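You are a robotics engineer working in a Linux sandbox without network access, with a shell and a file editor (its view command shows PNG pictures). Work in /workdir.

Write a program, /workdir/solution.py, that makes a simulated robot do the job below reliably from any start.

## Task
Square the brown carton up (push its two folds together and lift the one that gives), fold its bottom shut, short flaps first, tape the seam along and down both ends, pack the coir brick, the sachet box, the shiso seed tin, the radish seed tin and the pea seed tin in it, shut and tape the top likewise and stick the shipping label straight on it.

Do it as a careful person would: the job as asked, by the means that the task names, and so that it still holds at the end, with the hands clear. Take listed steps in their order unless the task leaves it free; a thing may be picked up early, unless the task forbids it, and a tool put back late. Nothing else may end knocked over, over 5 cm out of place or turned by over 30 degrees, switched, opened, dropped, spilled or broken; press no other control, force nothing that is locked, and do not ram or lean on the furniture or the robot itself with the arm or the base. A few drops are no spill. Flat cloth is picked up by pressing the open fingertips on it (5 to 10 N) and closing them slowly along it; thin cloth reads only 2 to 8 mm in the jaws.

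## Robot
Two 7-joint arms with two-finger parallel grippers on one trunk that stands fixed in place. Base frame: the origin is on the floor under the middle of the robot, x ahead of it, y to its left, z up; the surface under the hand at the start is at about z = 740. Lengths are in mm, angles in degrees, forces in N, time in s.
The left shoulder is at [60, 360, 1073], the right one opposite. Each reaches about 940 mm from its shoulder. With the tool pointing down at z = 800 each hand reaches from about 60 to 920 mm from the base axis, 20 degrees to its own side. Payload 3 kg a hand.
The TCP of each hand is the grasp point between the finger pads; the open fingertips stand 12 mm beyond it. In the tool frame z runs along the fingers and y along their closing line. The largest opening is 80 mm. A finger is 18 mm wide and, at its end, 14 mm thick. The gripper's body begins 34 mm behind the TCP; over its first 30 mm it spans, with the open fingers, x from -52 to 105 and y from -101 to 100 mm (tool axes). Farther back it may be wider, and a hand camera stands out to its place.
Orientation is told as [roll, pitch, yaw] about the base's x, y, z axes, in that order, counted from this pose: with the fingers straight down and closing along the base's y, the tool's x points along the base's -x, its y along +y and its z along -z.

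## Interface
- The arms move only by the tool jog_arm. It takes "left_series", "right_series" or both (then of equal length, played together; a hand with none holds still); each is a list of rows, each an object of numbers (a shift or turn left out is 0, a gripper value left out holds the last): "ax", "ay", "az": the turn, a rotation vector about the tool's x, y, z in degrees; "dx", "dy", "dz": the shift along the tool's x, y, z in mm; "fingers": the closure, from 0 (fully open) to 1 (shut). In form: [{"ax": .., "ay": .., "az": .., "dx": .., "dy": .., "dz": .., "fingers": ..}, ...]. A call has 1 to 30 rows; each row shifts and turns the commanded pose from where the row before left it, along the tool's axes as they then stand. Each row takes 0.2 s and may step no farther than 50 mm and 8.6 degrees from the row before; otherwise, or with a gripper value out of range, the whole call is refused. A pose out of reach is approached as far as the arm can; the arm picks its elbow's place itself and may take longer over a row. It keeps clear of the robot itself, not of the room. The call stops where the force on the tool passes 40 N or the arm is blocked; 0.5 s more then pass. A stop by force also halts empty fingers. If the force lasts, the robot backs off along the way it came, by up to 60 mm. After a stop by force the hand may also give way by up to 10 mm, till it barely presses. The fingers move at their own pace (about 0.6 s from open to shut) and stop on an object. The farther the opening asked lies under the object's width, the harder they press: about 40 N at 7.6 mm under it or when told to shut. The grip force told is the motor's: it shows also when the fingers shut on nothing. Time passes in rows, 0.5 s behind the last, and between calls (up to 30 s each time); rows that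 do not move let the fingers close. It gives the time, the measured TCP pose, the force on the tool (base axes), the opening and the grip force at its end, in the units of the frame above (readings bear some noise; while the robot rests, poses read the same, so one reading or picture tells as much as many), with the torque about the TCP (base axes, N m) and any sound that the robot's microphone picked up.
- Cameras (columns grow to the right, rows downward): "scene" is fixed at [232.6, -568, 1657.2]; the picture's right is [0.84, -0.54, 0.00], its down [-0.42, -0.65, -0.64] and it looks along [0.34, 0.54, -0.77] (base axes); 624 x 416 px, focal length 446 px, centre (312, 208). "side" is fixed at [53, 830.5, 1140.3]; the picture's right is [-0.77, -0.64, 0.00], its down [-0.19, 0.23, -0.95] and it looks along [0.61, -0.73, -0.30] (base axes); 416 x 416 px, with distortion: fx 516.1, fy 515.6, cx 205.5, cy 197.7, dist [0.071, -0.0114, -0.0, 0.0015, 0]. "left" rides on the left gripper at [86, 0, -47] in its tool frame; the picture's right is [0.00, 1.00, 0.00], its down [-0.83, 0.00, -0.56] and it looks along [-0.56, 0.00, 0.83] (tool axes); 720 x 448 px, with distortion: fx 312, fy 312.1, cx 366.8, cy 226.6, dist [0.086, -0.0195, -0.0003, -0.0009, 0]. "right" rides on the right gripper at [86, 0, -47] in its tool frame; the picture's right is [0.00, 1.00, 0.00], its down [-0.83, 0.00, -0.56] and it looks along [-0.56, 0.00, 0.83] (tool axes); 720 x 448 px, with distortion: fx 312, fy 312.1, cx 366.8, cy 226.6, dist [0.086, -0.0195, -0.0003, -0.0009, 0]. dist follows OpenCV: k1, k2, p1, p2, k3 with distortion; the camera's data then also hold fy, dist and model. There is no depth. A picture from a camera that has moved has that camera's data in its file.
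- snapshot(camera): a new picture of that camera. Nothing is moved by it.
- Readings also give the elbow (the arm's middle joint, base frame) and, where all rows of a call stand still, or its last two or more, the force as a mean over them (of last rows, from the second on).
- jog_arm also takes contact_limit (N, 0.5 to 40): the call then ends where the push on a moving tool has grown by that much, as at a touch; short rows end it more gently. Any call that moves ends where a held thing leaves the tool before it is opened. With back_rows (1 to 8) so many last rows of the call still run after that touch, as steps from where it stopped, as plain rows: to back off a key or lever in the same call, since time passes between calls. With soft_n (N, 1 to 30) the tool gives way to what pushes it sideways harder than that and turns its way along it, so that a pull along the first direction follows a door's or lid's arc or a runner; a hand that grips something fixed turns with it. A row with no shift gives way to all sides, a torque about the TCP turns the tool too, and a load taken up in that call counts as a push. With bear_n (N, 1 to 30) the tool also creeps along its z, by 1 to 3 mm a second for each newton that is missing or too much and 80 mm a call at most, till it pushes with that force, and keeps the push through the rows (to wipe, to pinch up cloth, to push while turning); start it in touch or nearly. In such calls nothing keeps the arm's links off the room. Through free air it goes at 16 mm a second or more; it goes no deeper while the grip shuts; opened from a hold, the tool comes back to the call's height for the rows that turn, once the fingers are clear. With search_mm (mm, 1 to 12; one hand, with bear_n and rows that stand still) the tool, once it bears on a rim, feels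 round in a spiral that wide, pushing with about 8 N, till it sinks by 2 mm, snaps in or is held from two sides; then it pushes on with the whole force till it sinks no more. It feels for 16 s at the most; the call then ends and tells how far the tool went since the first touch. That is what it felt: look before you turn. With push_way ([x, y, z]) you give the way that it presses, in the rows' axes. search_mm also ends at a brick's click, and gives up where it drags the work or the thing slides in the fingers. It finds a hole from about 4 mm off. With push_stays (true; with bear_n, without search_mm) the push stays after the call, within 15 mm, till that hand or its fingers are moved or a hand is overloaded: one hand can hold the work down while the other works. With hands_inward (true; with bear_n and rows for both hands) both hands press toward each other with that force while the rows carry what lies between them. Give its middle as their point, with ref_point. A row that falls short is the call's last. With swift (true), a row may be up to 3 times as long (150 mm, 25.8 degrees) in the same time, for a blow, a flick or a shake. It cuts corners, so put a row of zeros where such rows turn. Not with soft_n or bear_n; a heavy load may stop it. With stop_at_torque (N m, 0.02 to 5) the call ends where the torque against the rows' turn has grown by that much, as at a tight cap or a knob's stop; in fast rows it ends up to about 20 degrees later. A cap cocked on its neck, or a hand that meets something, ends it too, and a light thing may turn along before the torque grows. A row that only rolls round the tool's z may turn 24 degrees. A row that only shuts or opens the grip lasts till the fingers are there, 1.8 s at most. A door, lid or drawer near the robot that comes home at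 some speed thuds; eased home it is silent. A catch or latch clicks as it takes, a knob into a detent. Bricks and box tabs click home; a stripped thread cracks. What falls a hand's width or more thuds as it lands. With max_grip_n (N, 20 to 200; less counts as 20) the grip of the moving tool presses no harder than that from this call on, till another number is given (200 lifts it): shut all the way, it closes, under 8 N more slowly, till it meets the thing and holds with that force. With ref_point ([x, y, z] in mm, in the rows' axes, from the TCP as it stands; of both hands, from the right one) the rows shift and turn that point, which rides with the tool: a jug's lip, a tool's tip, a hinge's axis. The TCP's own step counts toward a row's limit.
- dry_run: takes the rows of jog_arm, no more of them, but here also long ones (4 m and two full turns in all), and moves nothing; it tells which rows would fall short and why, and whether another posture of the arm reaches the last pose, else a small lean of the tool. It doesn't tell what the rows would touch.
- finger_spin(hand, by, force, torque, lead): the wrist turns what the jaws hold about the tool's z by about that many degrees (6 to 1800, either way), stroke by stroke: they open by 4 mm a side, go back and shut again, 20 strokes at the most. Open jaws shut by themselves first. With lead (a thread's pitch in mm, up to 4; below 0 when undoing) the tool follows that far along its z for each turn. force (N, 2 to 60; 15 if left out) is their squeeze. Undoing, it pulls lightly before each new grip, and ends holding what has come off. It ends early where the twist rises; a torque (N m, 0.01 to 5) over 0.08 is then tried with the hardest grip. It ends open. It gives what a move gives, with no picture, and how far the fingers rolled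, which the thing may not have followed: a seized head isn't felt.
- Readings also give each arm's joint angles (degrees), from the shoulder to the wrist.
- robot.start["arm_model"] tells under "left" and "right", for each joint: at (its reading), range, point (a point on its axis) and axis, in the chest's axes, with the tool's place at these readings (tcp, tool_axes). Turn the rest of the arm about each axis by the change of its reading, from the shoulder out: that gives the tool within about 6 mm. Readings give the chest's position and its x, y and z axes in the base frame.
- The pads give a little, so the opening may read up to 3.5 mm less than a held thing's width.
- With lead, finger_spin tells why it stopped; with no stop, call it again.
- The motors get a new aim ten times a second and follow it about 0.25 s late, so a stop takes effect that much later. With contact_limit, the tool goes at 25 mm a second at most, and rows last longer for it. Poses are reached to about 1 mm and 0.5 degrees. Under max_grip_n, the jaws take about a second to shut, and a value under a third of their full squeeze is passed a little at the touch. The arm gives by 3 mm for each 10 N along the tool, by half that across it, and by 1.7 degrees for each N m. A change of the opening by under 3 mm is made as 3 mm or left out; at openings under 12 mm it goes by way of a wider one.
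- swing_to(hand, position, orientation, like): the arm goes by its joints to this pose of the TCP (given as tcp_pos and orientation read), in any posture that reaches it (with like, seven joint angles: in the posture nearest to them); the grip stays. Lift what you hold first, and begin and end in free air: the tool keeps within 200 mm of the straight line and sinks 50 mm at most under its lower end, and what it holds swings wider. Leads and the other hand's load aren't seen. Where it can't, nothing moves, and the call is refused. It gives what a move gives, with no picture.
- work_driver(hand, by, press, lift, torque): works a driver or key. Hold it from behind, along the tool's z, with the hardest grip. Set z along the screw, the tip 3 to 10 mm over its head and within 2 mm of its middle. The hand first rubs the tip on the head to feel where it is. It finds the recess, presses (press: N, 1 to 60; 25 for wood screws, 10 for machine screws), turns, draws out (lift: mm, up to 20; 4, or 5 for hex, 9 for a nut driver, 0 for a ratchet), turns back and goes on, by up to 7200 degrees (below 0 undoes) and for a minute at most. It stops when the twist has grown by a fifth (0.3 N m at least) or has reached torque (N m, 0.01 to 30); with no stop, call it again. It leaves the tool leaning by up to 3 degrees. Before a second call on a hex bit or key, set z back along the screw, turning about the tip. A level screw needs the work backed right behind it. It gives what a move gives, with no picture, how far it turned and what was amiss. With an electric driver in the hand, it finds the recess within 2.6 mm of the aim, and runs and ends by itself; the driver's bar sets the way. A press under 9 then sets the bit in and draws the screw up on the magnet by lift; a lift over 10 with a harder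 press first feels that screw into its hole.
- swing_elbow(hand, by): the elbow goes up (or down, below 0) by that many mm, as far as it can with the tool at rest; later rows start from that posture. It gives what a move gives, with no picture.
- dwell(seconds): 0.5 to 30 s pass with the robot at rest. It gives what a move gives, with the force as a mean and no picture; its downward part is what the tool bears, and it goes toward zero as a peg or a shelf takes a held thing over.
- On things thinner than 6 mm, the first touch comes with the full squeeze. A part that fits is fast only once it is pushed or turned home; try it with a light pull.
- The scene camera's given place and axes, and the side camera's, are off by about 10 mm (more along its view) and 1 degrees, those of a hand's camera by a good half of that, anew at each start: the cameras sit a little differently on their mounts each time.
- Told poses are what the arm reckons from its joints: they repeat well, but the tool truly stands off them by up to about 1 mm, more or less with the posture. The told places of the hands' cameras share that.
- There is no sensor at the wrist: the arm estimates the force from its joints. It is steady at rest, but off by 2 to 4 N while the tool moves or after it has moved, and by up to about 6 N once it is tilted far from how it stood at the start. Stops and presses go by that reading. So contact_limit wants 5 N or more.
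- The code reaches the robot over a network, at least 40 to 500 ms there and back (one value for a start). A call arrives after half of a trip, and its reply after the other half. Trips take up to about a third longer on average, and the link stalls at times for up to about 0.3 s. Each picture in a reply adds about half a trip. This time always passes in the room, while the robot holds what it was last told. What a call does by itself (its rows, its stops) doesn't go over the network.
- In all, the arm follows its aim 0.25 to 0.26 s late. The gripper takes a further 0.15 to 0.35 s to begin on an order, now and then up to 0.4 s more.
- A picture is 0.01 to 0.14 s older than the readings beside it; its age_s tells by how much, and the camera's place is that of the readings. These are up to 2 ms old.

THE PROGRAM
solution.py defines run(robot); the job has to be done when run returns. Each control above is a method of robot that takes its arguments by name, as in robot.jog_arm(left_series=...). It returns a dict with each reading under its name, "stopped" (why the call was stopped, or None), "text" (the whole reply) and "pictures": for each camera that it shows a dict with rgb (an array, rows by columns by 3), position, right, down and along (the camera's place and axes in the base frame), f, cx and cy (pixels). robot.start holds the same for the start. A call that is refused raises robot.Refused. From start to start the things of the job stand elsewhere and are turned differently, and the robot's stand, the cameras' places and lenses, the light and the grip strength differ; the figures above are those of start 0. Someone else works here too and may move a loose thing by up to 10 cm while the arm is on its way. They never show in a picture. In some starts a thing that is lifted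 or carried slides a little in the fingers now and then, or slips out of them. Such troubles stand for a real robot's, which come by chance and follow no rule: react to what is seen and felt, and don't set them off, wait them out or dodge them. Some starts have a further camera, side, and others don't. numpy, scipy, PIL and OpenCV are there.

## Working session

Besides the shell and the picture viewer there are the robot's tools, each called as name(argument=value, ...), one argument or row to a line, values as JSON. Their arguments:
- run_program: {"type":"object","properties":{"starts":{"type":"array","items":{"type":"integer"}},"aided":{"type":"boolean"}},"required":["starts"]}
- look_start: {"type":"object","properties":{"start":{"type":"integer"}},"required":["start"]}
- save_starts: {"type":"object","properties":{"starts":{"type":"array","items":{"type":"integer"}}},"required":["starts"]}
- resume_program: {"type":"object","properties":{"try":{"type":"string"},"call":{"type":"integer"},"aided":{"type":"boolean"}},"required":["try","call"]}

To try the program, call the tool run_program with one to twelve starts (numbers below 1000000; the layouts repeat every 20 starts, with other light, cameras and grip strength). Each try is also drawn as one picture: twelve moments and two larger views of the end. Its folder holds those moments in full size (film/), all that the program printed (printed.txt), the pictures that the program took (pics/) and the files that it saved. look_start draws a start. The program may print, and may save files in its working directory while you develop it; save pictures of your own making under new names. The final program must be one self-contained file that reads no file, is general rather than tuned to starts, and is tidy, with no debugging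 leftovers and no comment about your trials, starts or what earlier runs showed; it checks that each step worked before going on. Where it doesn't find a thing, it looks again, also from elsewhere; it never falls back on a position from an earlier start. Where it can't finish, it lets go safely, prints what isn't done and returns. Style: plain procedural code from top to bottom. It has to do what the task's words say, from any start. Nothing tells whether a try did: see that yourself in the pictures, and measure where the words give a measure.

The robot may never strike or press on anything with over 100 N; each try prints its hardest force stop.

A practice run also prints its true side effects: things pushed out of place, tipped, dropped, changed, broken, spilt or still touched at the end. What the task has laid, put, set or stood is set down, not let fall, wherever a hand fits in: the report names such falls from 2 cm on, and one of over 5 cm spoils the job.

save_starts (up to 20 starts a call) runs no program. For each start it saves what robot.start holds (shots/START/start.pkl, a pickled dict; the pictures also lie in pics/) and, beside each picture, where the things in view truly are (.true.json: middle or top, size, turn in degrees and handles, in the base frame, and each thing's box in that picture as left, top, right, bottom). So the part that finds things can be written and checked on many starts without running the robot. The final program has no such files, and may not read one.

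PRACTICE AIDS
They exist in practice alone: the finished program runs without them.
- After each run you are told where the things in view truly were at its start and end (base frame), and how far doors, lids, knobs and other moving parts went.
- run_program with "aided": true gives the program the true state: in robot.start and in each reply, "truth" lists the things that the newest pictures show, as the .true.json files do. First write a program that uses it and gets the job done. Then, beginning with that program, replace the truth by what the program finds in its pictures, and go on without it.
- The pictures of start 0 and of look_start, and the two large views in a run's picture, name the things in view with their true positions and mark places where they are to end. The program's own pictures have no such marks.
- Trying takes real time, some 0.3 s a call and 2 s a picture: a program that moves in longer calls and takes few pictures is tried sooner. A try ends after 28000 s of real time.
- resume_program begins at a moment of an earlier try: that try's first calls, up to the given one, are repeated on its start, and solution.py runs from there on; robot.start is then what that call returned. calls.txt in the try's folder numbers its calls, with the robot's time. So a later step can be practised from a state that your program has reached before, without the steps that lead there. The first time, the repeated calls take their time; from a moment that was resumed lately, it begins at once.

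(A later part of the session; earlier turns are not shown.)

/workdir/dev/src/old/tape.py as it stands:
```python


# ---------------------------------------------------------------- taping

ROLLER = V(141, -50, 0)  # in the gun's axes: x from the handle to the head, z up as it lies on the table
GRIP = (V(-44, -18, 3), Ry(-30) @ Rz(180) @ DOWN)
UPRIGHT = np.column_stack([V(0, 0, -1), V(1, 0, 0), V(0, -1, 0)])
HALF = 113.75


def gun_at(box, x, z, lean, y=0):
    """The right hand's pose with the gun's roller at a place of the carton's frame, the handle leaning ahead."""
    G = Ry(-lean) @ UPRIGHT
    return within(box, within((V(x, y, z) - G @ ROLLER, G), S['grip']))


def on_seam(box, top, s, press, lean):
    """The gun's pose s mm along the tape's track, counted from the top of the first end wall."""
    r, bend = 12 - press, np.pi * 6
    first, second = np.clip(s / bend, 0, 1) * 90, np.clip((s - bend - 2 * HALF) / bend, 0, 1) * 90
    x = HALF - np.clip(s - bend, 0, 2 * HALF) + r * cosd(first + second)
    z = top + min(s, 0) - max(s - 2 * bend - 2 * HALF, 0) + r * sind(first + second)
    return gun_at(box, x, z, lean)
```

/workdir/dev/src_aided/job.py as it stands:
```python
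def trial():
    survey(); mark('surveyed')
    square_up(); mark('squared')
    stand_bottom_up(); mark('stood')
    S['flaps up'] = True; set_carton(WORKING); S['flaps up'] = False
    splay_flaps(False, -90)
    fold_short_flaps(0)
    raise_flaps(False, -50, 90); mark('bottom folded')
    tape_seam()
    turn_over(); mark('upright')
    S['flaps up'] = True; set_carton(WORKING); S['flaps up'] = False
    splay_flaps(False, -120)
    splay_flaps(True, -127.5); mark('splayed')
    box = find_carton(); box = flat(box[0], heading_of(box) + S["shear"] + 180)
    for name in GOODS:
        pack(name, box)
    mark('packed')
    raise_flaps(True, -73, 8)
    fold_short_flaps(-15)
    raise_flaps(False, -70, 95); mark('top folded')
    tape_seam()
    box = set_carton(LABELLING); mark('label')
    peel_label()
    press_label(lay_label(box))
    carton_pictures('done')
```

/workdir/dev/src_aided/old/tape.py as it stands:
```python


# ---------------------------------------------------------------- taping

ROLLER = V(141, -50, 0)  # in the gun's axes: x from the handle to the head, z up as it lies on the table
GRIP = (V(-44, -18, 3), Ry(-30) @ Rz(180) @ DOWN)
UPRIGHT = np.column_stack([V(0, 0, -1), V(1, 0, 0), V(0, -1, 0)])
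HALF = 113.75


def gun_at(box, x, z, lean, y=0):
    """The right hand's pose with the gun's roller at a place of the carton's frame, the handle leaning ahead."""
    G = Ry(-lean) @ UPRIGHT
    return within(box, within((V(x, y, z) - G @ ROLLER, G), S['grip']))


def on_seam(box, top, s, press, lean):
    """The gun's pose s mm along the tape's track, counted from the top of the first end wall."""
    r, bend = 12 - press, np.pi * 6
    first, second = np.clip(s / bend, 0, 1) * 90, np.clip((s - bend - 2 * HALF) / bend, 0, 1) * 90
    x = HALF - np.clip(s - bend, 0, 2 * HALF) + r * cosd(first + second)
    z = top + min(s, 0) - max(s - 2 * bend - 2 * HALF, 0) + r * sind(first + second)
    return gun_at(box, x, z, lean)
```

```bash
cd /workdir/dev; wc -l src/*.py; cat src/core.py src/arm.py
```

```text
  177 src/arm.py
  125 src/carry.py
  202 src/core.py
  112 src/dbg.py
  169 src/find.py
  141 src/fit.py
   87 src/flaps.py
   93 src/hold.py
   44 src/job.py
   94 src/label.py
  210 src/pack.py
   46 src/see.py
   83 src/shapes.py
   77 src/square.py
   23 src/t1.py
  281 src/tape.py
 1964 total
"""Makes up a flat carton, tapes its bottom, packs five goods in it, tapes its top and labels it."""
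from contextlib import suppress

import cv2
import numpy as np
from scipy.optimize import least_squares
from scipy.spatial.transform import Rotation as Rot

TABLE = 740.0
SHELF_HEIGHT = 1378.0  # of the lamp under the shelf that overhangs the back of the table
HANDS = ('left', 'right')
SIDE = {'left': 1, 'right': -1}
OTHER = {'left': 'right', 'right': 'left'}
DOWN = np.diag([-1.0, 1.0, -1.0])  # tool axes with the fingers straight down

S = {}  # the robot, its latest reply, the commanded poses and what has been found


class Trouble(Exception):
    """A try did not work out."""


class FellShort(Trouble):
    """An arm could not follow its way."""


class Failure(Exception):
    """A step did not work out in several tries."""


# ---------------------------------------------------------------- geometry

def V(*a):
    return np.array(a, float)


def unit(v):
    return np.array(v, float) / np.linalg.norm(v)


def sind(a):
    return np.sin(np.radians(a))


def cosd(a):
    return np.cos(np.radians(a))


def Rx(a):
    return Rot.from_euler('x', a, degrees=True).as_matrix()


def Ry(a):
    return Rot.from_euler('y', a, degrees=True).as_matrix()


def Rz(a):
    return Rot.from_euler('z', a, degrees=True).as_matrix()


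def angles_of(R):
    """Roll, pitch and yaw."""
    yaw = np.degrees(np.arctan2(R[1, 0], R[0, 0]))
    rest = Rz(-yaw) @ R
    return np.degrees([np.arctan2(-rest[1, 2], rest[1, 1]), np.arctan2(-rest[2, 0], rest[0, 0])]).tolist() + [float(yaw)]


def nearest(angle, to, period):
    """The same angle, give or take whole periods, as near as can be to another."""
    return angle - period * np.round((angle - to) / period)


def frame(z, x):
    """Axes with this z and with their x as near as can be to that one."""
    z = unit(z)
    x = unit(x - z * np.dot(x, z))
    return np.column_stack([x, np.cross(z, x), z])


def place(R, on_tool, at):
    """The pose with tool axes R that puts a point of the tool at a place."""
    return at - R @ on_tool, R


def within(base, pose):
    """A pose given in the axes of another one, told in the base frame."""
    return base[0] + base[1] @ pose[0], base[1] @ pose[1]


def flat(at, heading):
    return np.array(at, float), Rz(heading)


def lying_at(figures, height=0):
    """The pose of a thing whose figures are x, y and heading."""
    return flat(V(*figures[:2], height), figures[2])


def heading_of(pose):
    return angles_of(pose[1])[2]


def shifted(pose, by):
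    return pose[0] + by, pose[1]


def raised(pose, by):
    return shifted(pose, V(0, 0, by))


def turn_between(a, b):
    return Rot.from_matrix(a[1].T @ b[1]).as_rotvec()


def between(a, b, t):
    return a[0] + (b[0] - a[0]) * t, a[1] @ Rot.from_rotvec(turn_between(a, b) * t).as_matrix()


def fractions(a, b, mm, deg):
    """Even steps from pose a to pose b, none longer than mm or deg."""
    n = max(np.linalg.norm(b[0] - a[0]) / mm, np.degrees(np.linalg.norm(turn_between(a, b))) / deg, 1)
    return np.arange(1, np.ceil(n) + 1) / np.ceil(n)


# ---------------------------------------------------------------- moving

def act(control, **arguments):
    try:
        S['reply'] = getattr(S['robot'], control)(**arguments)
    except S['robot'].Refused as refusal:
        raise Trouble(refusal)
    return S['reply']


def pose_of(hand):
    turn = Rot.from_euler('xyz', S['reply'][hand + '_orientation'], degrees=True)
    return np.array(S['reply'][hand + '_tcp_pos'], float), turn.as_matrix() @ DOWN


def force(hand):
    return np.array(S['reply'][hand + '_force'], float)


def width(hand):
    return S['reply'][hand + '_gripper_width']


def joints(hand):
    return np.array(S['reply'][hand + '_joint angles'], float)


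def row(a, b):
    shift, turn = a[1].T @ (b[0] - a[0]), np.degrees(turn_between(a, b))
    return dict(zip(('dx', 'dy', 'dz', 'ax', 'ay', 'az'), map(float, [*shift, *turn])))


def move(ways, mm=40, deg=8, opening=None, **options):
    """Takes each hand in ways through its list of poses, all in step. Tells whether a touch ended the move."""
    poses = {hand: [S[hand]] for hand in ways}
    for aims in zip(*ways.values()):
        legs = {hand: (poses[hand][-1], aim) for hand, aim in zip(ways, aims)}
        steps = max((fractions(*leg, mm, deg) for leg in legs.values()), key=len)
        for hand, leg in legs.items():
            poses[hand] += [between(*leg, t) for t in steps]
    rows = {hand: [row(a, b) for a, b in zip(way, way[1:])] for hand, way in poses.items()}
    if opening is not None:
        for hand in rows:
            rows[hand][0]['fingers'] = 1 - opening / 80
    count = min(map(len, rows.values()))
    batch = int(np.ceil(count / np.ceil(count / 30)))
    for i in range(0, count, batch):
        reply = act('jog_arm', **{hand + '_series': rows[hand][i:i + batch] for hand in rows}, **options)
        if reply['stopped'] or 'out of reach' in reply['text']:
            for hand in ways:
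                S[hand] = pose_of(hand)
                if hand + ' hand out of reach' in reply['text']:
                    S['dead ends'][hand].append(joints(hand))
            if not reply['stopped']:
                raise FellShort('a hand fell short of its aim')
            if 'contact_limit' in options and 'left the tool' not in reply['stopped']:
                return True
            raise Trouble(reply['stopped'])
    for hand, way in poses.items():
        S[hand] = way[-1]
    return False


def go(hand, *poses, **options):
    return move({hand: poses}, **options)


def both(pairs, **options):
    """Takes the two hands through a list of (left, right) poses."""
    return move(dict(zip(HANDS, zip(*pairs))), **options)


def set_opening(hands, opening):
    act('jog_arm', **{hand + '_series': [{'fingers': 1 - opening / 80}] for hand in hands})


def settle():
    act('jog_arm', left_series=[{}] * 3, right_series=[{}] * 3)


# ---------------------------------------------------------------- postures

GRIPPER = [V(0, 0, -240), V(0, 0, -150), V(0, 65, -70), V(0, -65, -70), V(60, 0, -65), V(0, 0, -35)]  # balls that cover a hand


def chain(hand, q):
    """TCP places, tool axes, joint points and joint axes of an arm, for many sets of joint angles at once."""
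    model, chest = S['model'][hand], S['chest']
    turn, offset = np.tile(np.eye(3), (len(q), 1, 1)), np.zeros((len(q), 3))
    points, axes = [], []
    for i in range(7):
        point, axis = model['point'][i] + chest, unit(model['axis'][i])
        points.append(turn @ point + offset)
        axes.append(turn @ axis)
        turn = turn @ Rot.from_rotvec(np.radians(q[:, i:i + 1] - model['at'][i]) * axis).as_matrix()
        offset = points[-1] - turn @ point
    return turn @ (model['tcp'] + chest) + offset, turn @ np.transpose(model['tool_axes']), np.stack(points, 1), np.stack(axes, 1)


def solve(hand, pose, q, rounds, bounded=False):
    """Moves the joint angles to a pose by least steps, as the arm does. Gives them, what each set misses by and how far it is from singular."""
    low, high = np.transpose(S['model'][hand]['range'])
    for _ in range(rounds):
        p, R, points, axes = chain(hand, q)
        miss = np.hstack([(pose[0] - p) / 300, Rot.from_matrix(pose[1] @ R.transpose(0, 2, 1)).as_rotvec()])
        J = np.concatenate([np.cross(axes, (p[:, None] - points) / 300), axes], 2)
        step = J @ np.linalg.solve(J.transpose(0, 2, 1) @ J + 1e-3 * np.eye(6), miss[..., None])
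        q = q + np.degrees(np.clip(step[..., 0], -0.4, 0.4))
        if bounded:
            q = np.clip(q, low, high)
    return q, np.linalg.norm(miss, axis=1) * 300, np.linalg.svd(J, compute_uv=False)[:, -1]


def limbs(hand, q):
    """Centres of balls, about 60 mm in radius, that cover the arm (eight), the gripper and what it holds."""
    p, R, points, _ = chain(hand, q)
    shoulder, elbow, wrist = points[:, 1], points[:, 3], points[:, 4]
    upper = [shoulder + (elbow - shoulder) * t for t in (0.5, 1)]
    fore = [elbow + (wrist - elbow) * t for t in (0.25, 0.5, 0.75, 1)]
    tool = [p + R @ at for at in GRIPPER + S['load'][hand]]
    return np.stack(upper + fore + tool, 1)


def leeway(hand, q, others):
    """Degrees to each joint's limit and to where the arm has got stuck, then half the mm to the mast, the other arm's column, the table, the shelf and the other arm's balls."""
    low, high = np.transpose(S['model'][hand]['range'])
    balls = limbs(hand, q)
    x, y, z = balls.transpose(2, 0, 1)
    mast = np.hypot(x + 150, y) - 110
    column = np.sqrt((x - 60) ** 2 + (y + SIDE[hand] * 360) ** 2 + np.maximum(z - 1100, 0) ** 2) - 170
    table = np.minimum(z[:, :6].min(1) - 110, z[:, 6:8].min(1) - 85) - TABLE
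    shelf = np.hypot(np.maximum(S['shelf'] - x, 0), np.maximum(SHELF_HEIGHT - z, 0)) - 62
    apart = np.linalg.norm(balls[:, :6, None] - others, axis=3).min((1, 2)) - 170
    stuck = abs(q[:, None] - np.reshape(S['dead ends'][hand], (-1, 7))).max(2).min(1, initial=999) - 15
    return np.column_stack([np.minimum(q - low, high - q), stuck, np.column_stack([mast.min(1), column.min(1), table, shelf.min(1), apart]) / 2])


def postures(hand, poses, others, q=None):
    """Follows a list of poses from many postures, while the other hand follows another. Gives the joint angles along the way and each posture's least leeway."""
    if q is None:
        low, high = np.transpose(S['model'][hand]['range'])
        q = low + (high - low) * np.random.default_rng(0).uniform(0.1, 0.9, (200, 7))
        q = solve(hand, poses[0], q, 30, bounded=True)[0]
    way, least, other_q = [], np.full((len(q), 14), 999.0), joints(OTHER[hand])[None]
    other_is_ready = np.allclose(others[0][0], S[OTHER[hand]][0])
    legs = zip(poses, poses[1:], others, others[1:])
    for pose, other in [(poses[0], others[0])] + [(between(a, b, t), between(c, d, t)) for a, b, c, d in legs for t in fractions(a, b, 50, 10)]:
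        q, miss, regular = solve(hand, pose, q, 4)
        way.append(q)
        other_q = solve(OTHER[hand], other, other_q, 3)[0]
        balls = limbs(OTHER[hand], other_q)[0] if other_is_ready else other[0] + GRIPPER @ other[1].T
        least = np.minimum(least, np.column_stack([leeway(hand, q, balls), np.where(miss < 3, 120 * regular - 8, -99)]))
    return np.stack(way, 1), least


def room(hand, q):
    """Half the mm that each posture keeps from the carton, the leaflet, the low things, the other arm and what is fixed."""
    balls, others = limbs(hand, q), limbs(OTHER[hand], joints(OTHER[hand])[None])[0]
    x, y, z = balls.transpose(2, 0, 1)
    carton = np.hypot(np.maximum(np.hypot(x - S['centre'][0], y - S['centre'][1]) - 140, 0), np.maximum(z - 995, 0))
    leaflet = np.hypot(np.maximum(S['shelf'] + 150 - x, 0), np.maximum(z - 1005, 0))
    apart = np.linalg.norm(balls[:, :, None] - others, axis=3).min((1, 2))
    fixed = 2 * leeway(hand, q, others)[:, 8:].min(1)
    return np.minimum.reduce([carton.min(1) - 50, leaflet.min(1) - 50, z.min(1) - 880, apart - 130, fixed]) / 2


def swing_leeway(hand, start, ends):
    """The least room on the way by the joints between one posture and each of many."""
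    return np.min([room(hand, start + (ends - start) * t) for t in np.linspace(0, 1, 17)[1:-1]], 0)


def swing(hand, q):
    """Takes an arm to a posture along the straight way of its joints, in short swings. Tells whether it got there."""
    start = joints(hand)
    count = int(np.ceil(abs(q - start).max() / 45))
    for step in np.linspace(start, q, count + 1)[1:]:
        p, R = (part[0] for part in chain(hand, step[None])[:2])
        turn = angles_of(R @ DOWN)
        try:
            stopped = act('swing_to', hand=hand, position=p.tolist(), orientation=turn, like=step.tolist())['stopped']
        except Trouble:
            continue
        S[hand] = pose_of(hand)
        if stopped:
            raise Trouble(stopped)
        if abs(joints(hand) - step).max() > 60:
            break
    return abs(joints(hand) - q).max() < 25


def swings_to(hand, q, seed):
    """The postures to pass on the way to posture q, in one swing or two, and the least leeway on that way."""
    now = joints(hand)
    single = swing_leeway(hand, now, q[None])[0]
    if single > 12 and not seed:
        return [q], single
    low, high = np.transpose(S['model'][hand]['range'])
    detours = np.random.default_rng(seed).normal(0, 22, (400, 7))
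    halts = np.clip((now + q) / 2 + detours, low + 15, high - 15)
    least = np.minimum(swing_leeway(hand, now, halts), swing_leeway(hand, q, halts))
    best = np.argmax(np.minimum(least, 15) - 0.05 * np.linalg.norm(detours, axis=1))
    return ([halts[best], q], least[best]) if seed or least[best] > single + 3 else ([q], single)


def aside(hand, pose):
    """The same pose, high up and on the hand's own side of the carton, where it may turn freely."""
    x, y, z = pose[0]
    return V(np.clip(x, 440 + 60 * max(pose[1][0, 2], 0), 620), S['centre'][1] + SIDE[hand] * max(SIDE[hand] * (y - S['centre'][1]), 250), max(z, 1030)), pose[1]


def withdraw(*hands):
    ways = {hand: [aside(hand, S[hand])] for hand in hands if np.linalg.norm(aside(hand, S[hand])[0] - S[hand][0]) > 30}
    if ways:
        move(ways)


def prepare(hand, poses, others):
    """Brings a hand to the first of these poses, in a posture from which it can follow them all while the other hand follows its own."""
    for attempt in range(4):
        now = joints(hand)
        direct = postures(hand, [S[hand]] + poses, others[:1] + others, now[None])[1].min()
        if direct > 12:
            break
        way, least = postures(hand, poses, others)
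        first, along = way[:, 0], least.min(1)
        merit = np.minimum(along, 20) - 0.012 * abs(first - now).sum(1)
        plans = []
        for i in np.argsort(-merit):
            if along[i] > direct + 2 and len(plans) < 5 and all(abs(first[i] - plan[1][-1]).max() > 25 for plan in plans):
                halts, free = swings_to(hand, first[i], attempt)
                plans.append((min(merit[i], free + 5) - len(halts), halts, free))
        if not plans:
            break
        merit, halts, free = max(plans, key=lambda plan: plan[0])
        if free > -10 and all(swing(hand, q) for q in halts):
            break
    go(hand, poses[0])


def get_ready(ways):
    """Brings each hand in ways through free air to the first of its poses, so that it can follow them all."""
    with suppress(FellShort):
        withdraw(*ways)
    round_trips = {hand: [aside(hand, poses[0]), *poses, aside(hand, poses[-1])] for hand, poses in ways.items()}
    for hand, poses in round_trips.items():
        prepare(hand, poses, round_trips.get(OTHER[hand], [S[OTHER[hand]]] * len(poses)))
    move({hand: poses[:1] for hand, poses in ways.items()})


def ready(hand, poses):
    get_ready({hand: poses})


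def ready_both(pairs):
    get_ready(dict(zip(HANDS, zip(*pairs))))
```

```bash
cd /workdir/dev; cat src/tape.py
```

```text
# ---------------------------------------------------------------- keeping the tape gun at hand

# The gun's axes: x from the handle to the head, z up as it lies on the table.
ROLL, ROLLER = V(36.4, 9.6, 0), V(141, -50, 0)
TAIL = (V(-128, -18, 2), Ry(20) @ DOWN)
GRIP = (V(-44, -18, 3), Ry(-30) @ Rz(180) @ DOWN)
ON_ITS_HEAD = np.column_stack([V(0, 0, -1), V(1, 0, 0), V(0, -1, 0)])
GUN_PARTS = [block((-152.5, -22.5), (-28, -7), (-14.5, 14)), drum(*ROLL[:2], (-23, 25), 53), drum(*ROLLER[:2], (-23, 25), 12.5)[::3]]
GUN_MARKS = [block(range(-145, -30, 22), (-17.5,), (0,)), disc(*ROLL, 42)[::2], ROLLER + block((0,), (0,), (-12, 12))]  # inside those parts
GUN_RESTS = [(GUN_MIDDLE, 0, 0), (786, -7, 90), (767.5, -2.5, 180), (789, -21.3, 270)]  # its middle's height, its pitch and its roll
FEEDER = block((-20, 92), (-60, 60), (FEEDER_TOP,))


def on_gun(figures, grip):
    return within(lying_at(figures, GUN_MIDDLE), grip)


def gun_at(box, x, z, lean):
    """The right hand's pose with the gun's roller over the carton's middle line and the handle leaning outward."""
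    G = Ry(lean) @ ON_ITS_HEAD
    return within(box, within((V(x, 0, z) - G @ ROLLER, G), GRIP))


def clear_of_feeder(gun, margin):
    """The nearest place for the gun at which the hand that takes it keeps off the label and its feeder."""
    for step in range(13):
        moved = gun + V(-3 * step, 4 * step, np.clip(-gun[2], -2 * step, 2 * step))
        x, y = on_gun(moved, flat(V(-44, -120, 0), 0))[0][:2] - S['at']['label'][:2] + V(margin, -margin)
        if y > 68 or x < -62 or (y > 50 and x < -38):
            break
    return moved


def drag_gun(to):
    """Slides the gun over the table by the end of its handle."""
    last = on_gun(to, TAIL)
    way = approach('right', 'tape gun', 44, lambda gun: [raised(on_gun(gun, TAIL), up) for up in (250, 170, 0)] + [last, raised(last, 100)])
    look_closely('right', 'tape gun', way[2])
    reach_round('right', 'tape gun', way[2])
    set_opening(['right'], 0)
    go('right', last, mm=8, deg=3)
    set_opening(['right'], 44)
    go('right', raised(last, 50), raised(last, 170))
    find('right', 'tape gun', to, [snap('right')])


def gun_is_free():
    return np.array_equal(clear_of_feeder(S['at']['tape gun'], -1), S['at']['tape gun'])


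def fallen(parts, x, y, heading, z, pitch, roll):
    """Parts of the gun where it has come to rest."""
    return laid([part @ (Ry(pitch) @ Rx(roll)).T for part in parts], x, y, heading, z)


def likely_falls(rest, guess, views):
    """The few places and headings at which the gun, in one of its rests, falls on its colours."""
    def score(heading):
        marks = zip(fallen(GUN_MARKS, 0, 0, heading, *rest), ('red', 'red to orange', 'red to orange'), (2, 2, 1))
        return sum(weight * sample(likeness(view, colour) * view['seen'], project(view, grid[:, None] + points)).mean(1)
                   for points, colour, weight in marks for view in views)

    grid, headings = plan_grid(guess, 240, 8).reshape(-1, 3), range(-180, 180, 8)
    places = np.vstack([grid + V(0, 0, heading) for heading in headings])
    return [V(*at, *rest) for at in best_few(places, np.concatenate([score(heading) for heading in headings]))]


def look_for_gun():
    """Looks over the table's right side for the gun, and then from round where it seems to be. Gives its six figures."""
    look = dict(shape=lambda *figures: fallen(GUN_PARTS, *figures), colour='red to orange', clear=0.55, spread=V(20, 20, 10, 10, 8, 20))
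    hiding = LOOKS[S['form']]['shape'](*carton_guess(S['form'])) + laid([FEEDER], *S['at']['label'])
    middle = gun = V(*S['at']['label'][:2], 0) + V(0, 180, 0)
    views = []
    for viewpoints in VIEWPOINTS[:3], VIEWPOINTS[:4]:
        views += [past(hiding, view) for view in look_round({'right': gun}, viewpoints, min(middle[0] + 60, 660))['right']]
        starts = [start for rest in GUN_RESTS for start in likely_falls(rest, middle, views)]
        quality, gun = max((fit(look, fit(look, start, views)[1], views) for start in starts), key=lambda found: found[0])
    if quality < FITS:
        raise Trouble('the gun has fallen out of sight')
    return V(*gun[:2], nearest(gun[2], 0, 360), *gun[3:])


def lay_gun_over(gun):
    """Takes the gun by its roll where it stands on edge, and lets it down on its side in the open."""
    grip = place(Ry(-15) @ DOWN, V(0, 0, 28), fallen([ROLL], 0, 0, 0, *gun[3:])[0])
    berth, edge = lying_at(V(*S['at']['label'][:2], 15) + V(-60, 270, 0)), V(0, -25, TABLE)
    pick, put = within(lying_at(gun), grip), within(berth, within(place(Rx(38), edge, edge), grip))
    way = [raised(pick, 160), raised(put, 170), raised(put, 20)]
    ready('right', [way[0], pick, *way, put])
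    go('right', raised(pick, 45), opening=80, mm=20)
    grasp('right', 'tape gun', pick, 52)
    follow('right', way)
    go('right', raised(put, -4), mm=3, contact_limit=10)
    release('right', 80)
    go('right', shifted(put, -60 * put[1][:, 2]), mm=6)
    go('right', raised(S['right'], 130))


def pull_off_prop(gun):
    """Hooks the fingertips behind the raised edge of the gun's roll, and draws it away from what it leans on."""
    rim = fallen(GUN_PARTS, *gun)[1]
    top = rim[np.argmax(rim[:, 2])]
    way = unit((rim[np.argmin(rim[:, 2])] - top) * V(1, 1, 0))
    first = (top - 45 * way, Rz(nearest(np.degrees(np.arctan2(way[1], way[0])), -30, 180)) @ DOWN)
    last = shifted(first, 110 * way)
    ready('right', [raised(first, 150), first, last, raised(last, 150)])
    go('right', raised(first, 50), opening=0, mm=20)
    go('right', raised(first, -8), mm=4, contact_limit=10)
    go('right', raised(last, S['right'][0][2] - top[2]), mm=6)
    go('right', raised(last, 150), mm=20)


def crowding(points):
    """How deep points reach, in all, into a margin round the carton, the feeder and the leaflet."""
    carton = outside(points, flat(S['centre'], S['heading']), HALF_LENGTH, HALF_WIDTH, S['top'] + 50)
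    feeder = outside(points, within(lying_at(S['at']['label']), flat(V(36, 0, 0), 0)), 56, 60, FEEDER_TOP)
    leaflet = S['at']['label'][0] + 180 + 0.4 * (points[:, 2] - TABLE) - points[:, 0]
    return np.maximum(24 - np.minimum.reduce([carton, feeder, leaflet]), 0).sum()


def gun_berth(side, heading):
    """The gun's figures as it lies between the carton and the feeder, with its side plate below (1) or on top (-1)."""
    if heading % 360:
        return V(*S['at']['label'][:2], heading) + V(-45, 185 - 18 * side, 0)
    return clear_of_feeder(S['gun home'], 3) + V(0, 0, heading)


def slide_gun(gun, side):
    """Slides the gun to a berth under the fingertips, by the way that is least crowded."""
    def press(figures, end):
        return within(lying_at(figures), (V(36, 0, gun[3] + 37), Rz(-90 - end[2]) @ DOWN))

    def cost(way):
        points = [np.vstack([*fallen(GUN_MARKS, *at, *gun[3:]), within(press(at, way[-1]), flat(V(100, 0, -45), 0))[0]])
                  for a, b in zip(way, way[1:]) for at in np.linspace(a, b, 8)]
        return crowding(np.vstack(points)) + 0.3 * abs(np.diff(way, axis=0)).sum()

    ends = [gun_berth(side, nearest(heading, gun[2], 360)) for heading in (0, 180)]
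    detours = np.random.default_rng(0).normal(0, (45, 35, 20), (120, 3))
    start, halt, end = min([[gun[:3], (gun[:3] + end) / 2 + detour, end] for end in ends for detour in detours], key=cost)
    way = [press(at, end) for at in np.vstack([np.linspace(start, halt, 6), np.linspace(halt, end, 6)])]
    ready('right', [raised(way[0], 200), *way[::2], raised(way[-1], 200)])
    go('right', raised(way[0], 50), opening=70, mm=20)
    if not go('right', raised(way[0], -12), mm=3, contact_limit=10):
        raise Trouble('the fingertips did not meet the gun')
    go('right', *[raised(pose, S['right'][0][2] - 5 - pose[0][2]) for pose in way], mm=8, deg=3)
    go('right', raised(way[-1], 50), raised(way[-1], 200), mm=20)


def by_the_tail(gun, side, slope):
    """The right hand's pose on the end of the gun's handle, while that slopes up from the head on the table."""
    at = V(150, -18 * side, 0) + Ry(slope) @ V(-278, 0, 25 + 4 * side)
    return within(lying_at(gun, TABLE), (at, Ry(np.interp(slope, (0, 80), (15 * side + 5, -36))) @ Rz(90 - 90 * side) @ DOWN))


def turn_gun(gun, side):
    """Lets the gun swing down from a light grip on its handle's end, and lays it in its place on its side plate."""
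    home = gun_berth(1, 0)
    rise = [by_the_tail(gun, side, slope) for slope in range(0, 81, 10)]
    fall = [raised(by_the_tail(home, 1, 62), 45)] + [by_the_tail(home, 1, slope) for slope in np.linspace(62, 0, 8)]
    if side > 0 or abs(gun[2]) < 90:
        turns = [[rise[-1], (between(rise[-1], fall[0], 0.5)[0], Rz(heading) @ DOWN), fall[0]] for heading in (-90, 90)]
        rise.append(max(turns, key=lambda way: postures('right', way, [S['left']] * 3)[1].min(1).max())[1])
    ready('right', [raised(rise[0], 200), *rise, *fall])
    go('right', raised(rise[0], 45), opening=44, mm=20)
    grasp('right', 'tape gun', rise[0], 22, max_grip_n=20)
    follow('right', rise[1:] + fall, mm=12, deg=4)
    release('right', 44)
    go('right', raised(fall[-1], 50), raised(fall[-1], 170), max_grip_n=200)


def recover_gun():
    """Does the next thing needed to get the fallen gun back on its side plate, near its place."""
    gun = look_for_gun()
    side, tilt = np.sign(cosd(gun[5])), abs(nearest(gun[5], 0, 180))
    if tilt > 60:
        lay_gun_over(gun)
    elif tilt > 18:
        pull_off_prop(gun)
    elif (abs(gun[:4] - V(*gun_berth(side, nearest(0, gun[2], 180)), GUN_MIDDLE)) > V(30, 16, 15, 6)).any():
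        slide_gun(gun, side)
    elif side < 0 or abs(gun[2]) > 90:
        turn_gun(gun, side)
    else:
        S['at']['tape gun'] = gun[:3]
        S['astray'].remove('tape gun')


def return_gun():
    """Brings the gun back to its place, if it has been dropped or left elsewhere."""
    achieve(lambda: 'tape gun' not in S['astray'], recover_gun, 9)
    achieve(lambda: np.linalg.norm((S['at']['tape gun'] - S['gun home']) * V(1, 1, 1.3)) < 36, lambda: drag_gun(S['gun home']))


# ---------------------------------------------------------------- taping

def feel_for(pose_at, toward):
    """Closes the gap between the roller and the carton till the gun pushes on it, and by 3 mm more. Gives the gap reached."""
    for i, gap in enumerate(np.arange(9, -13, -1.5)):
        go('right', *[pose_at(gap)] * 4, mm=5)
        if i == 1:
            free = force('right')
        if i > 1 and (free - force('right')) @ toward > 2.5:
            go('right', pose_at(gap - 3), mm=2)
            settle()
            return gap - 3
    raise Trouble('the roller touched nothing')


def roll_tape(box):
    """Rolls tape on to the end wall, from below up to its edge, and on along the seam past its middle."""
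    top, wall = S['top'], HALF_LENGTH + 12
    go('right', gun_at(box, 140, top - 30, 48), mm=10)
    x = wall + feel_for(lambda gap: gun_at(box, wall + gap, top - 30, 48), box[1] @ V(-1, 0, 0))
    go('right', gun_at(box, x, top - 56, 48), mm=5)
    go('right', gun_at(box, x, top - 2, 48), mm=5)
    go('right', gun_at(box, x + 13, top + 5, 48), gun_at(box, wall, top + 28, 34), gun_at(box, 105, top + 28, 20), mm=10, deg=4)
    z = top + 12 + feel_for(lambda gap: gun_at(box, 105, top + 12 + gap, 20), V(0, 0, -1))
    go('right', gun_at(box, 110, z, 20), gun_at(box, -10, z, 20), mm=6)
    go('right', gun_at(box, -5, top + 40, 20), gun_at(box, 100, top + 60, 30), mm=15, deg=4)


def tape_half():
    """Holds the flaps shut with the left hand and tapes the half of the seam that lies to the right, and its end wall."""
    return_gun()
    achieve(gun_is_free, lambda: drag_gun(clear_of_feeder(S['at']['tape gun'], 3)))
    set_carton(WORKING)
    box, top = find_carton(), S['top']
    hold = within(box, place(Ry(-10) @ DOWN, V(9, 0, 12), V(-50, 0, top)))
    ready('left', [raised(hold, 120), raised(hold, -8)])
    make_sure_of_carton()
    go('left', raised(hold, 80), raised(hold, 20), opening=80, mm=8)
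    go('left', raised(hold, -7.5), opening=64, mm=4)
    S['flaps'][LONG] = 90

    def way_for(gun):
        pick = on_gun(gun, GRIP)
        out = shifted(pick, V(max(455 - pick[0][0], 0), 0, 0))  # nearer than this, the arm cannot fold to pass its shoulder
        there = [pick, raised(out, 100), (V(box[0][0] + 50, gun[1] - 60, 1030), Rz(-90) @ GRIP[1]), gun_at(box, 170, top + 10, 48)]
        stroke = [gun_at(box, x, top + z, lean) for x, z, lean in ((130, -56, 48), (130, 0, 48), (105, 12, 20), (-10, 12, 20), (100, 60, 30))]
        return [raised(out, 250), raised(out, 110)] + there + stroke + there[::-1]

    S['load']['right'] = [GRIP[1].T @ (at - GRIP[0]) for at in (V(36, 10, 0), V(115, -35, 0))]
    pick, *to_carton = approach('right', 'tape gun', 44, way_for)[2:6]
    if not gun_is_free():
        raise Trouble('the gun lies too near the feeder')
    take('right', 'tape gun', pick, 22)
    follow('right', to_carton)
    roll_tape(box)
    put_back('right')
    go('left', raised(hold, 30), mm=8)
    go('left', raised(hold, 120))


def taped_share(line, views):
    """The share of a line on the carton, given in its axes, that shows redder than the card to either side."""
    points = S['centre'] + (line[:, None] + np.outer((-44, -34, -17, -8, 44, 34, 17, 8), (0, 1, 0))) @ Rz(S['heading']).T
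    colours = np.log(np.maximum([sample(cv2.GaussianBlur(view['rgb'], (0, 0), 0.8), project(view, points)) for view in views], 1))
    redness = (colours[..., 0] - colours[..., 1]).reshape(len(views), -1, 2, 2).mean(3)
    return ((redness[..., 1] - redness[..., 0]).max(0) > 0.04).mean()


def half_is_taped():
    return (flaps(LONG).min() > 60 and taped_share(block(range(0, 101, 10), (0,), (S['top'],)), S['views']) > 0.9
            and taped_share(block((HALF_LENGTH,), (0,), S['top'] - V(10, 20, 30, 40)), S['views'][1:]) > 0.7)


def bare_half_is_next():
    find_carton()
    right, left = (taped_share(block(side * np.arange(30, 101, 10), (0,), (S['top'],)), S['views']) for side in (1, -1))
    return left > right


def tape_seam():
    achieve(half_is_taped, tape_half)
    return_gun()
    achieve(bare_half_is_next, turn_carton_round)
    achieve(half_is_taped, tape_half)
    return_gun()
```

```bash
cd /workdir/dev; cat src/hold.py src/job.py; cat t1.py; cat mk.sh
```

```text
# ---------------------------------------------------------------- taking, putting back and trying again

def look_closely(hand, name, pick):
    """Lowers an open hand till it is just over a thing, and looks whether that is still there."""
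    go(hand, raised(pick, 45))
    settle()
    was = S['at'][name]
    quality, figures = locate(look_of(name), was, [snap(hand)], 60)
    if quality < 0.2 or np.linalg.norm(figures[:2] - was[:2]) > 8:
        raise Trouble('the %s has been moved' % name)


def reach_round(hand, name, pick):
    if go(hand, pick, mm=4, contact_limit=12):
        raise Trouble('the fingers did not pass round the %s' % name)


def grasp(hand, name, pick, size=None, max_grip_n=200):
    """Brings the fingers round a thing and shuts them. Checks its size, if that is known."""
    reach_round(hand, name, pick)
    act('jog_arm', **{hand + '_series': [{'fingers': 1}]}, max_grip_n=max_grip_n)
    settle()
    S['held'][hand], S['way back'][hand] = name, [pick]
    if size and abs(width(hand) - size) > 5:
        raise Trouble('the %s hand missed its grip on the %s' % (hand, name))


def take(hand, name, pick, size):
    """Grips a thing of this size and lifts it a little."""
    look_closely(hand, name, pick)
    grasp(hand, name, pick, size)
    go(hand, raised(pick, 20), mm=8)


def follow(hand, way, mm=28, deg=6):
    """Carries a thing through these poses, and notes them as the way back."""
    for pose in way:
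        go(hand, pose, mm=mm, deg=deg)
        S['way back'][hand].append(pose)


def release(hand, opening):
    set_opening([hand], opening)
    S['held'][hand], S['load'][hand] = None, []


def put_back(hand):
    """Takes a thing back along the way it came, lowers it till it rests, and lets go."""
    pick, *way = S['way back'][hand]
    go(hand, *way[::-1], raised(pick, 18), mm=30, deg=6)
    go(hand, pick, mm=3, contact_limit=12)
    release(hand, min(width(hand) + 22, 80))
    go(hand, raised(pick, 45), *way[:1])


def let_go():
    """Sets down what the hands carry and draws them back. Notes where a thing has left the fingers."""
    for hand in HANDS:
        S[hand] = pose_of(hand)
        if S['held'][hand] and width(hand) < 10:
            S['at'][S['held'][hand]][:2] = S[hand][0][:2]
            S['astray'].add(S['held'][hand])
            release(hand, 0)
    if S['carrying']:
        S['carrying'] = False
        with suppress(Trouble):
            both([[raised(S[hand], -150) for hand in HANDS]], mm=4, contact_limit=10)
    for hand in [hand for hand in HANDS[::-1] if S[hand][0][2] < 1050 or S['held'][hand]]:
        with suppress(Trouble):
            go(hand, raised(S[hand], 40) if S['held'][hand] else shifted(S[hand], -35 * S[hand][1][:, 2]), mm=12)
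        with suppress(Trouble):
            go(hand, raised(S[hand], max(1000 - S[hand][0][2], 0)), mm=15)
    for hand in HANDS:
        if S['held'][hand]:
            with suppress(Trouble):
                put_back(hand)


def achieve(done, action, tries=4):
    """Repeats an action, letting go after any trouble, till the look at its result is satisfied."""
    trouble = Trouble('it did not work out in %d tries' % tries)
    for attempt in range(tries + 1):
        try:
            if done():
                return
            if attempt < tries:
                action()
        except Trouble as latest:
            trouble = latest
            let_go()
    raise Failure(trouble)


# ---------------------------------------------------------------- the job

def make_up_carton():
    achieve(lambda: 'spot' in S, survey)
    achieve(lambda: has_form('tube'), square_up)
    achieve(lambda: has_form('bottom up'), stand_bottom_up)


def turn_carton_over():
    achieve(lambda: has_form('on end'), stand_on_end)
    achieve(lambda: has_form('upright'), stand_upright)
    open_top()


def label_carton():
    achieve(is_labelled, stick_label)


STEPS = [('squaring the carton', make_up_carton), ('folding its bottom', fold_bottom), ('taping its bottom', tape_seam),
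         ('turning it over', turn_carton_over), ('packing the goods', pack_goods), ('folding its top', fold_top), ('taping its top', tape_seam),
         ('sticking the label on', label_carton)]


def begin(robot):
    S.clear()
    S.update(robot=robot, reply=robot.start, model=robot.start['arm_model'], chest=V(*robot.start['chest position']), shelf=515, grey={},
             form='flat', centre=V(520, 0, 0), heading=10, skew=0, flaps=np.zeros(4), carrying=False, pinching=False, packed=set(), astray=set(), upturned={})
    S.update({'seen at': None, 'held': dict.fromkeys(HANDS), 'way back': {}})
    S.update({key: {hand: [] for hand in HANDS} for key in ('load', 'dead ends')})
    for hand in HANDS:
        S[hand] = pose_of(hand)


def run(robot):
    begin(robot)
    for number, (_, step) in enumerate(STEPS):
        try:
            step()
        except (Trouble, Failure) as reason:
            print('Stopped, because %s. Not done: %s.' % (reason, ', '.join(what for what, _ in STEPS[number:])))
            return
    print('The carton is packed, taped and labelled.')
#!/bin/bash
# mk.sh [final | trial.py]
cd /workdir/dev/src; f="core.py arm.py see.py fit.py shapes.py find.py hold.py square.py carry.py flaps.py tape.py pack.py label.py job.py"
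if [ "$1" = final ]; then cat $f > /workdir/solution.py; else cat $f dbg.py $@ > /workdir/solution.py; fi
python3 -m py_compile /workdir/solution.py && echo ok; python3 -m pyflakes /workdir/solution.py 2>/dev/null | headcat: t1.py: No such file or directory
```

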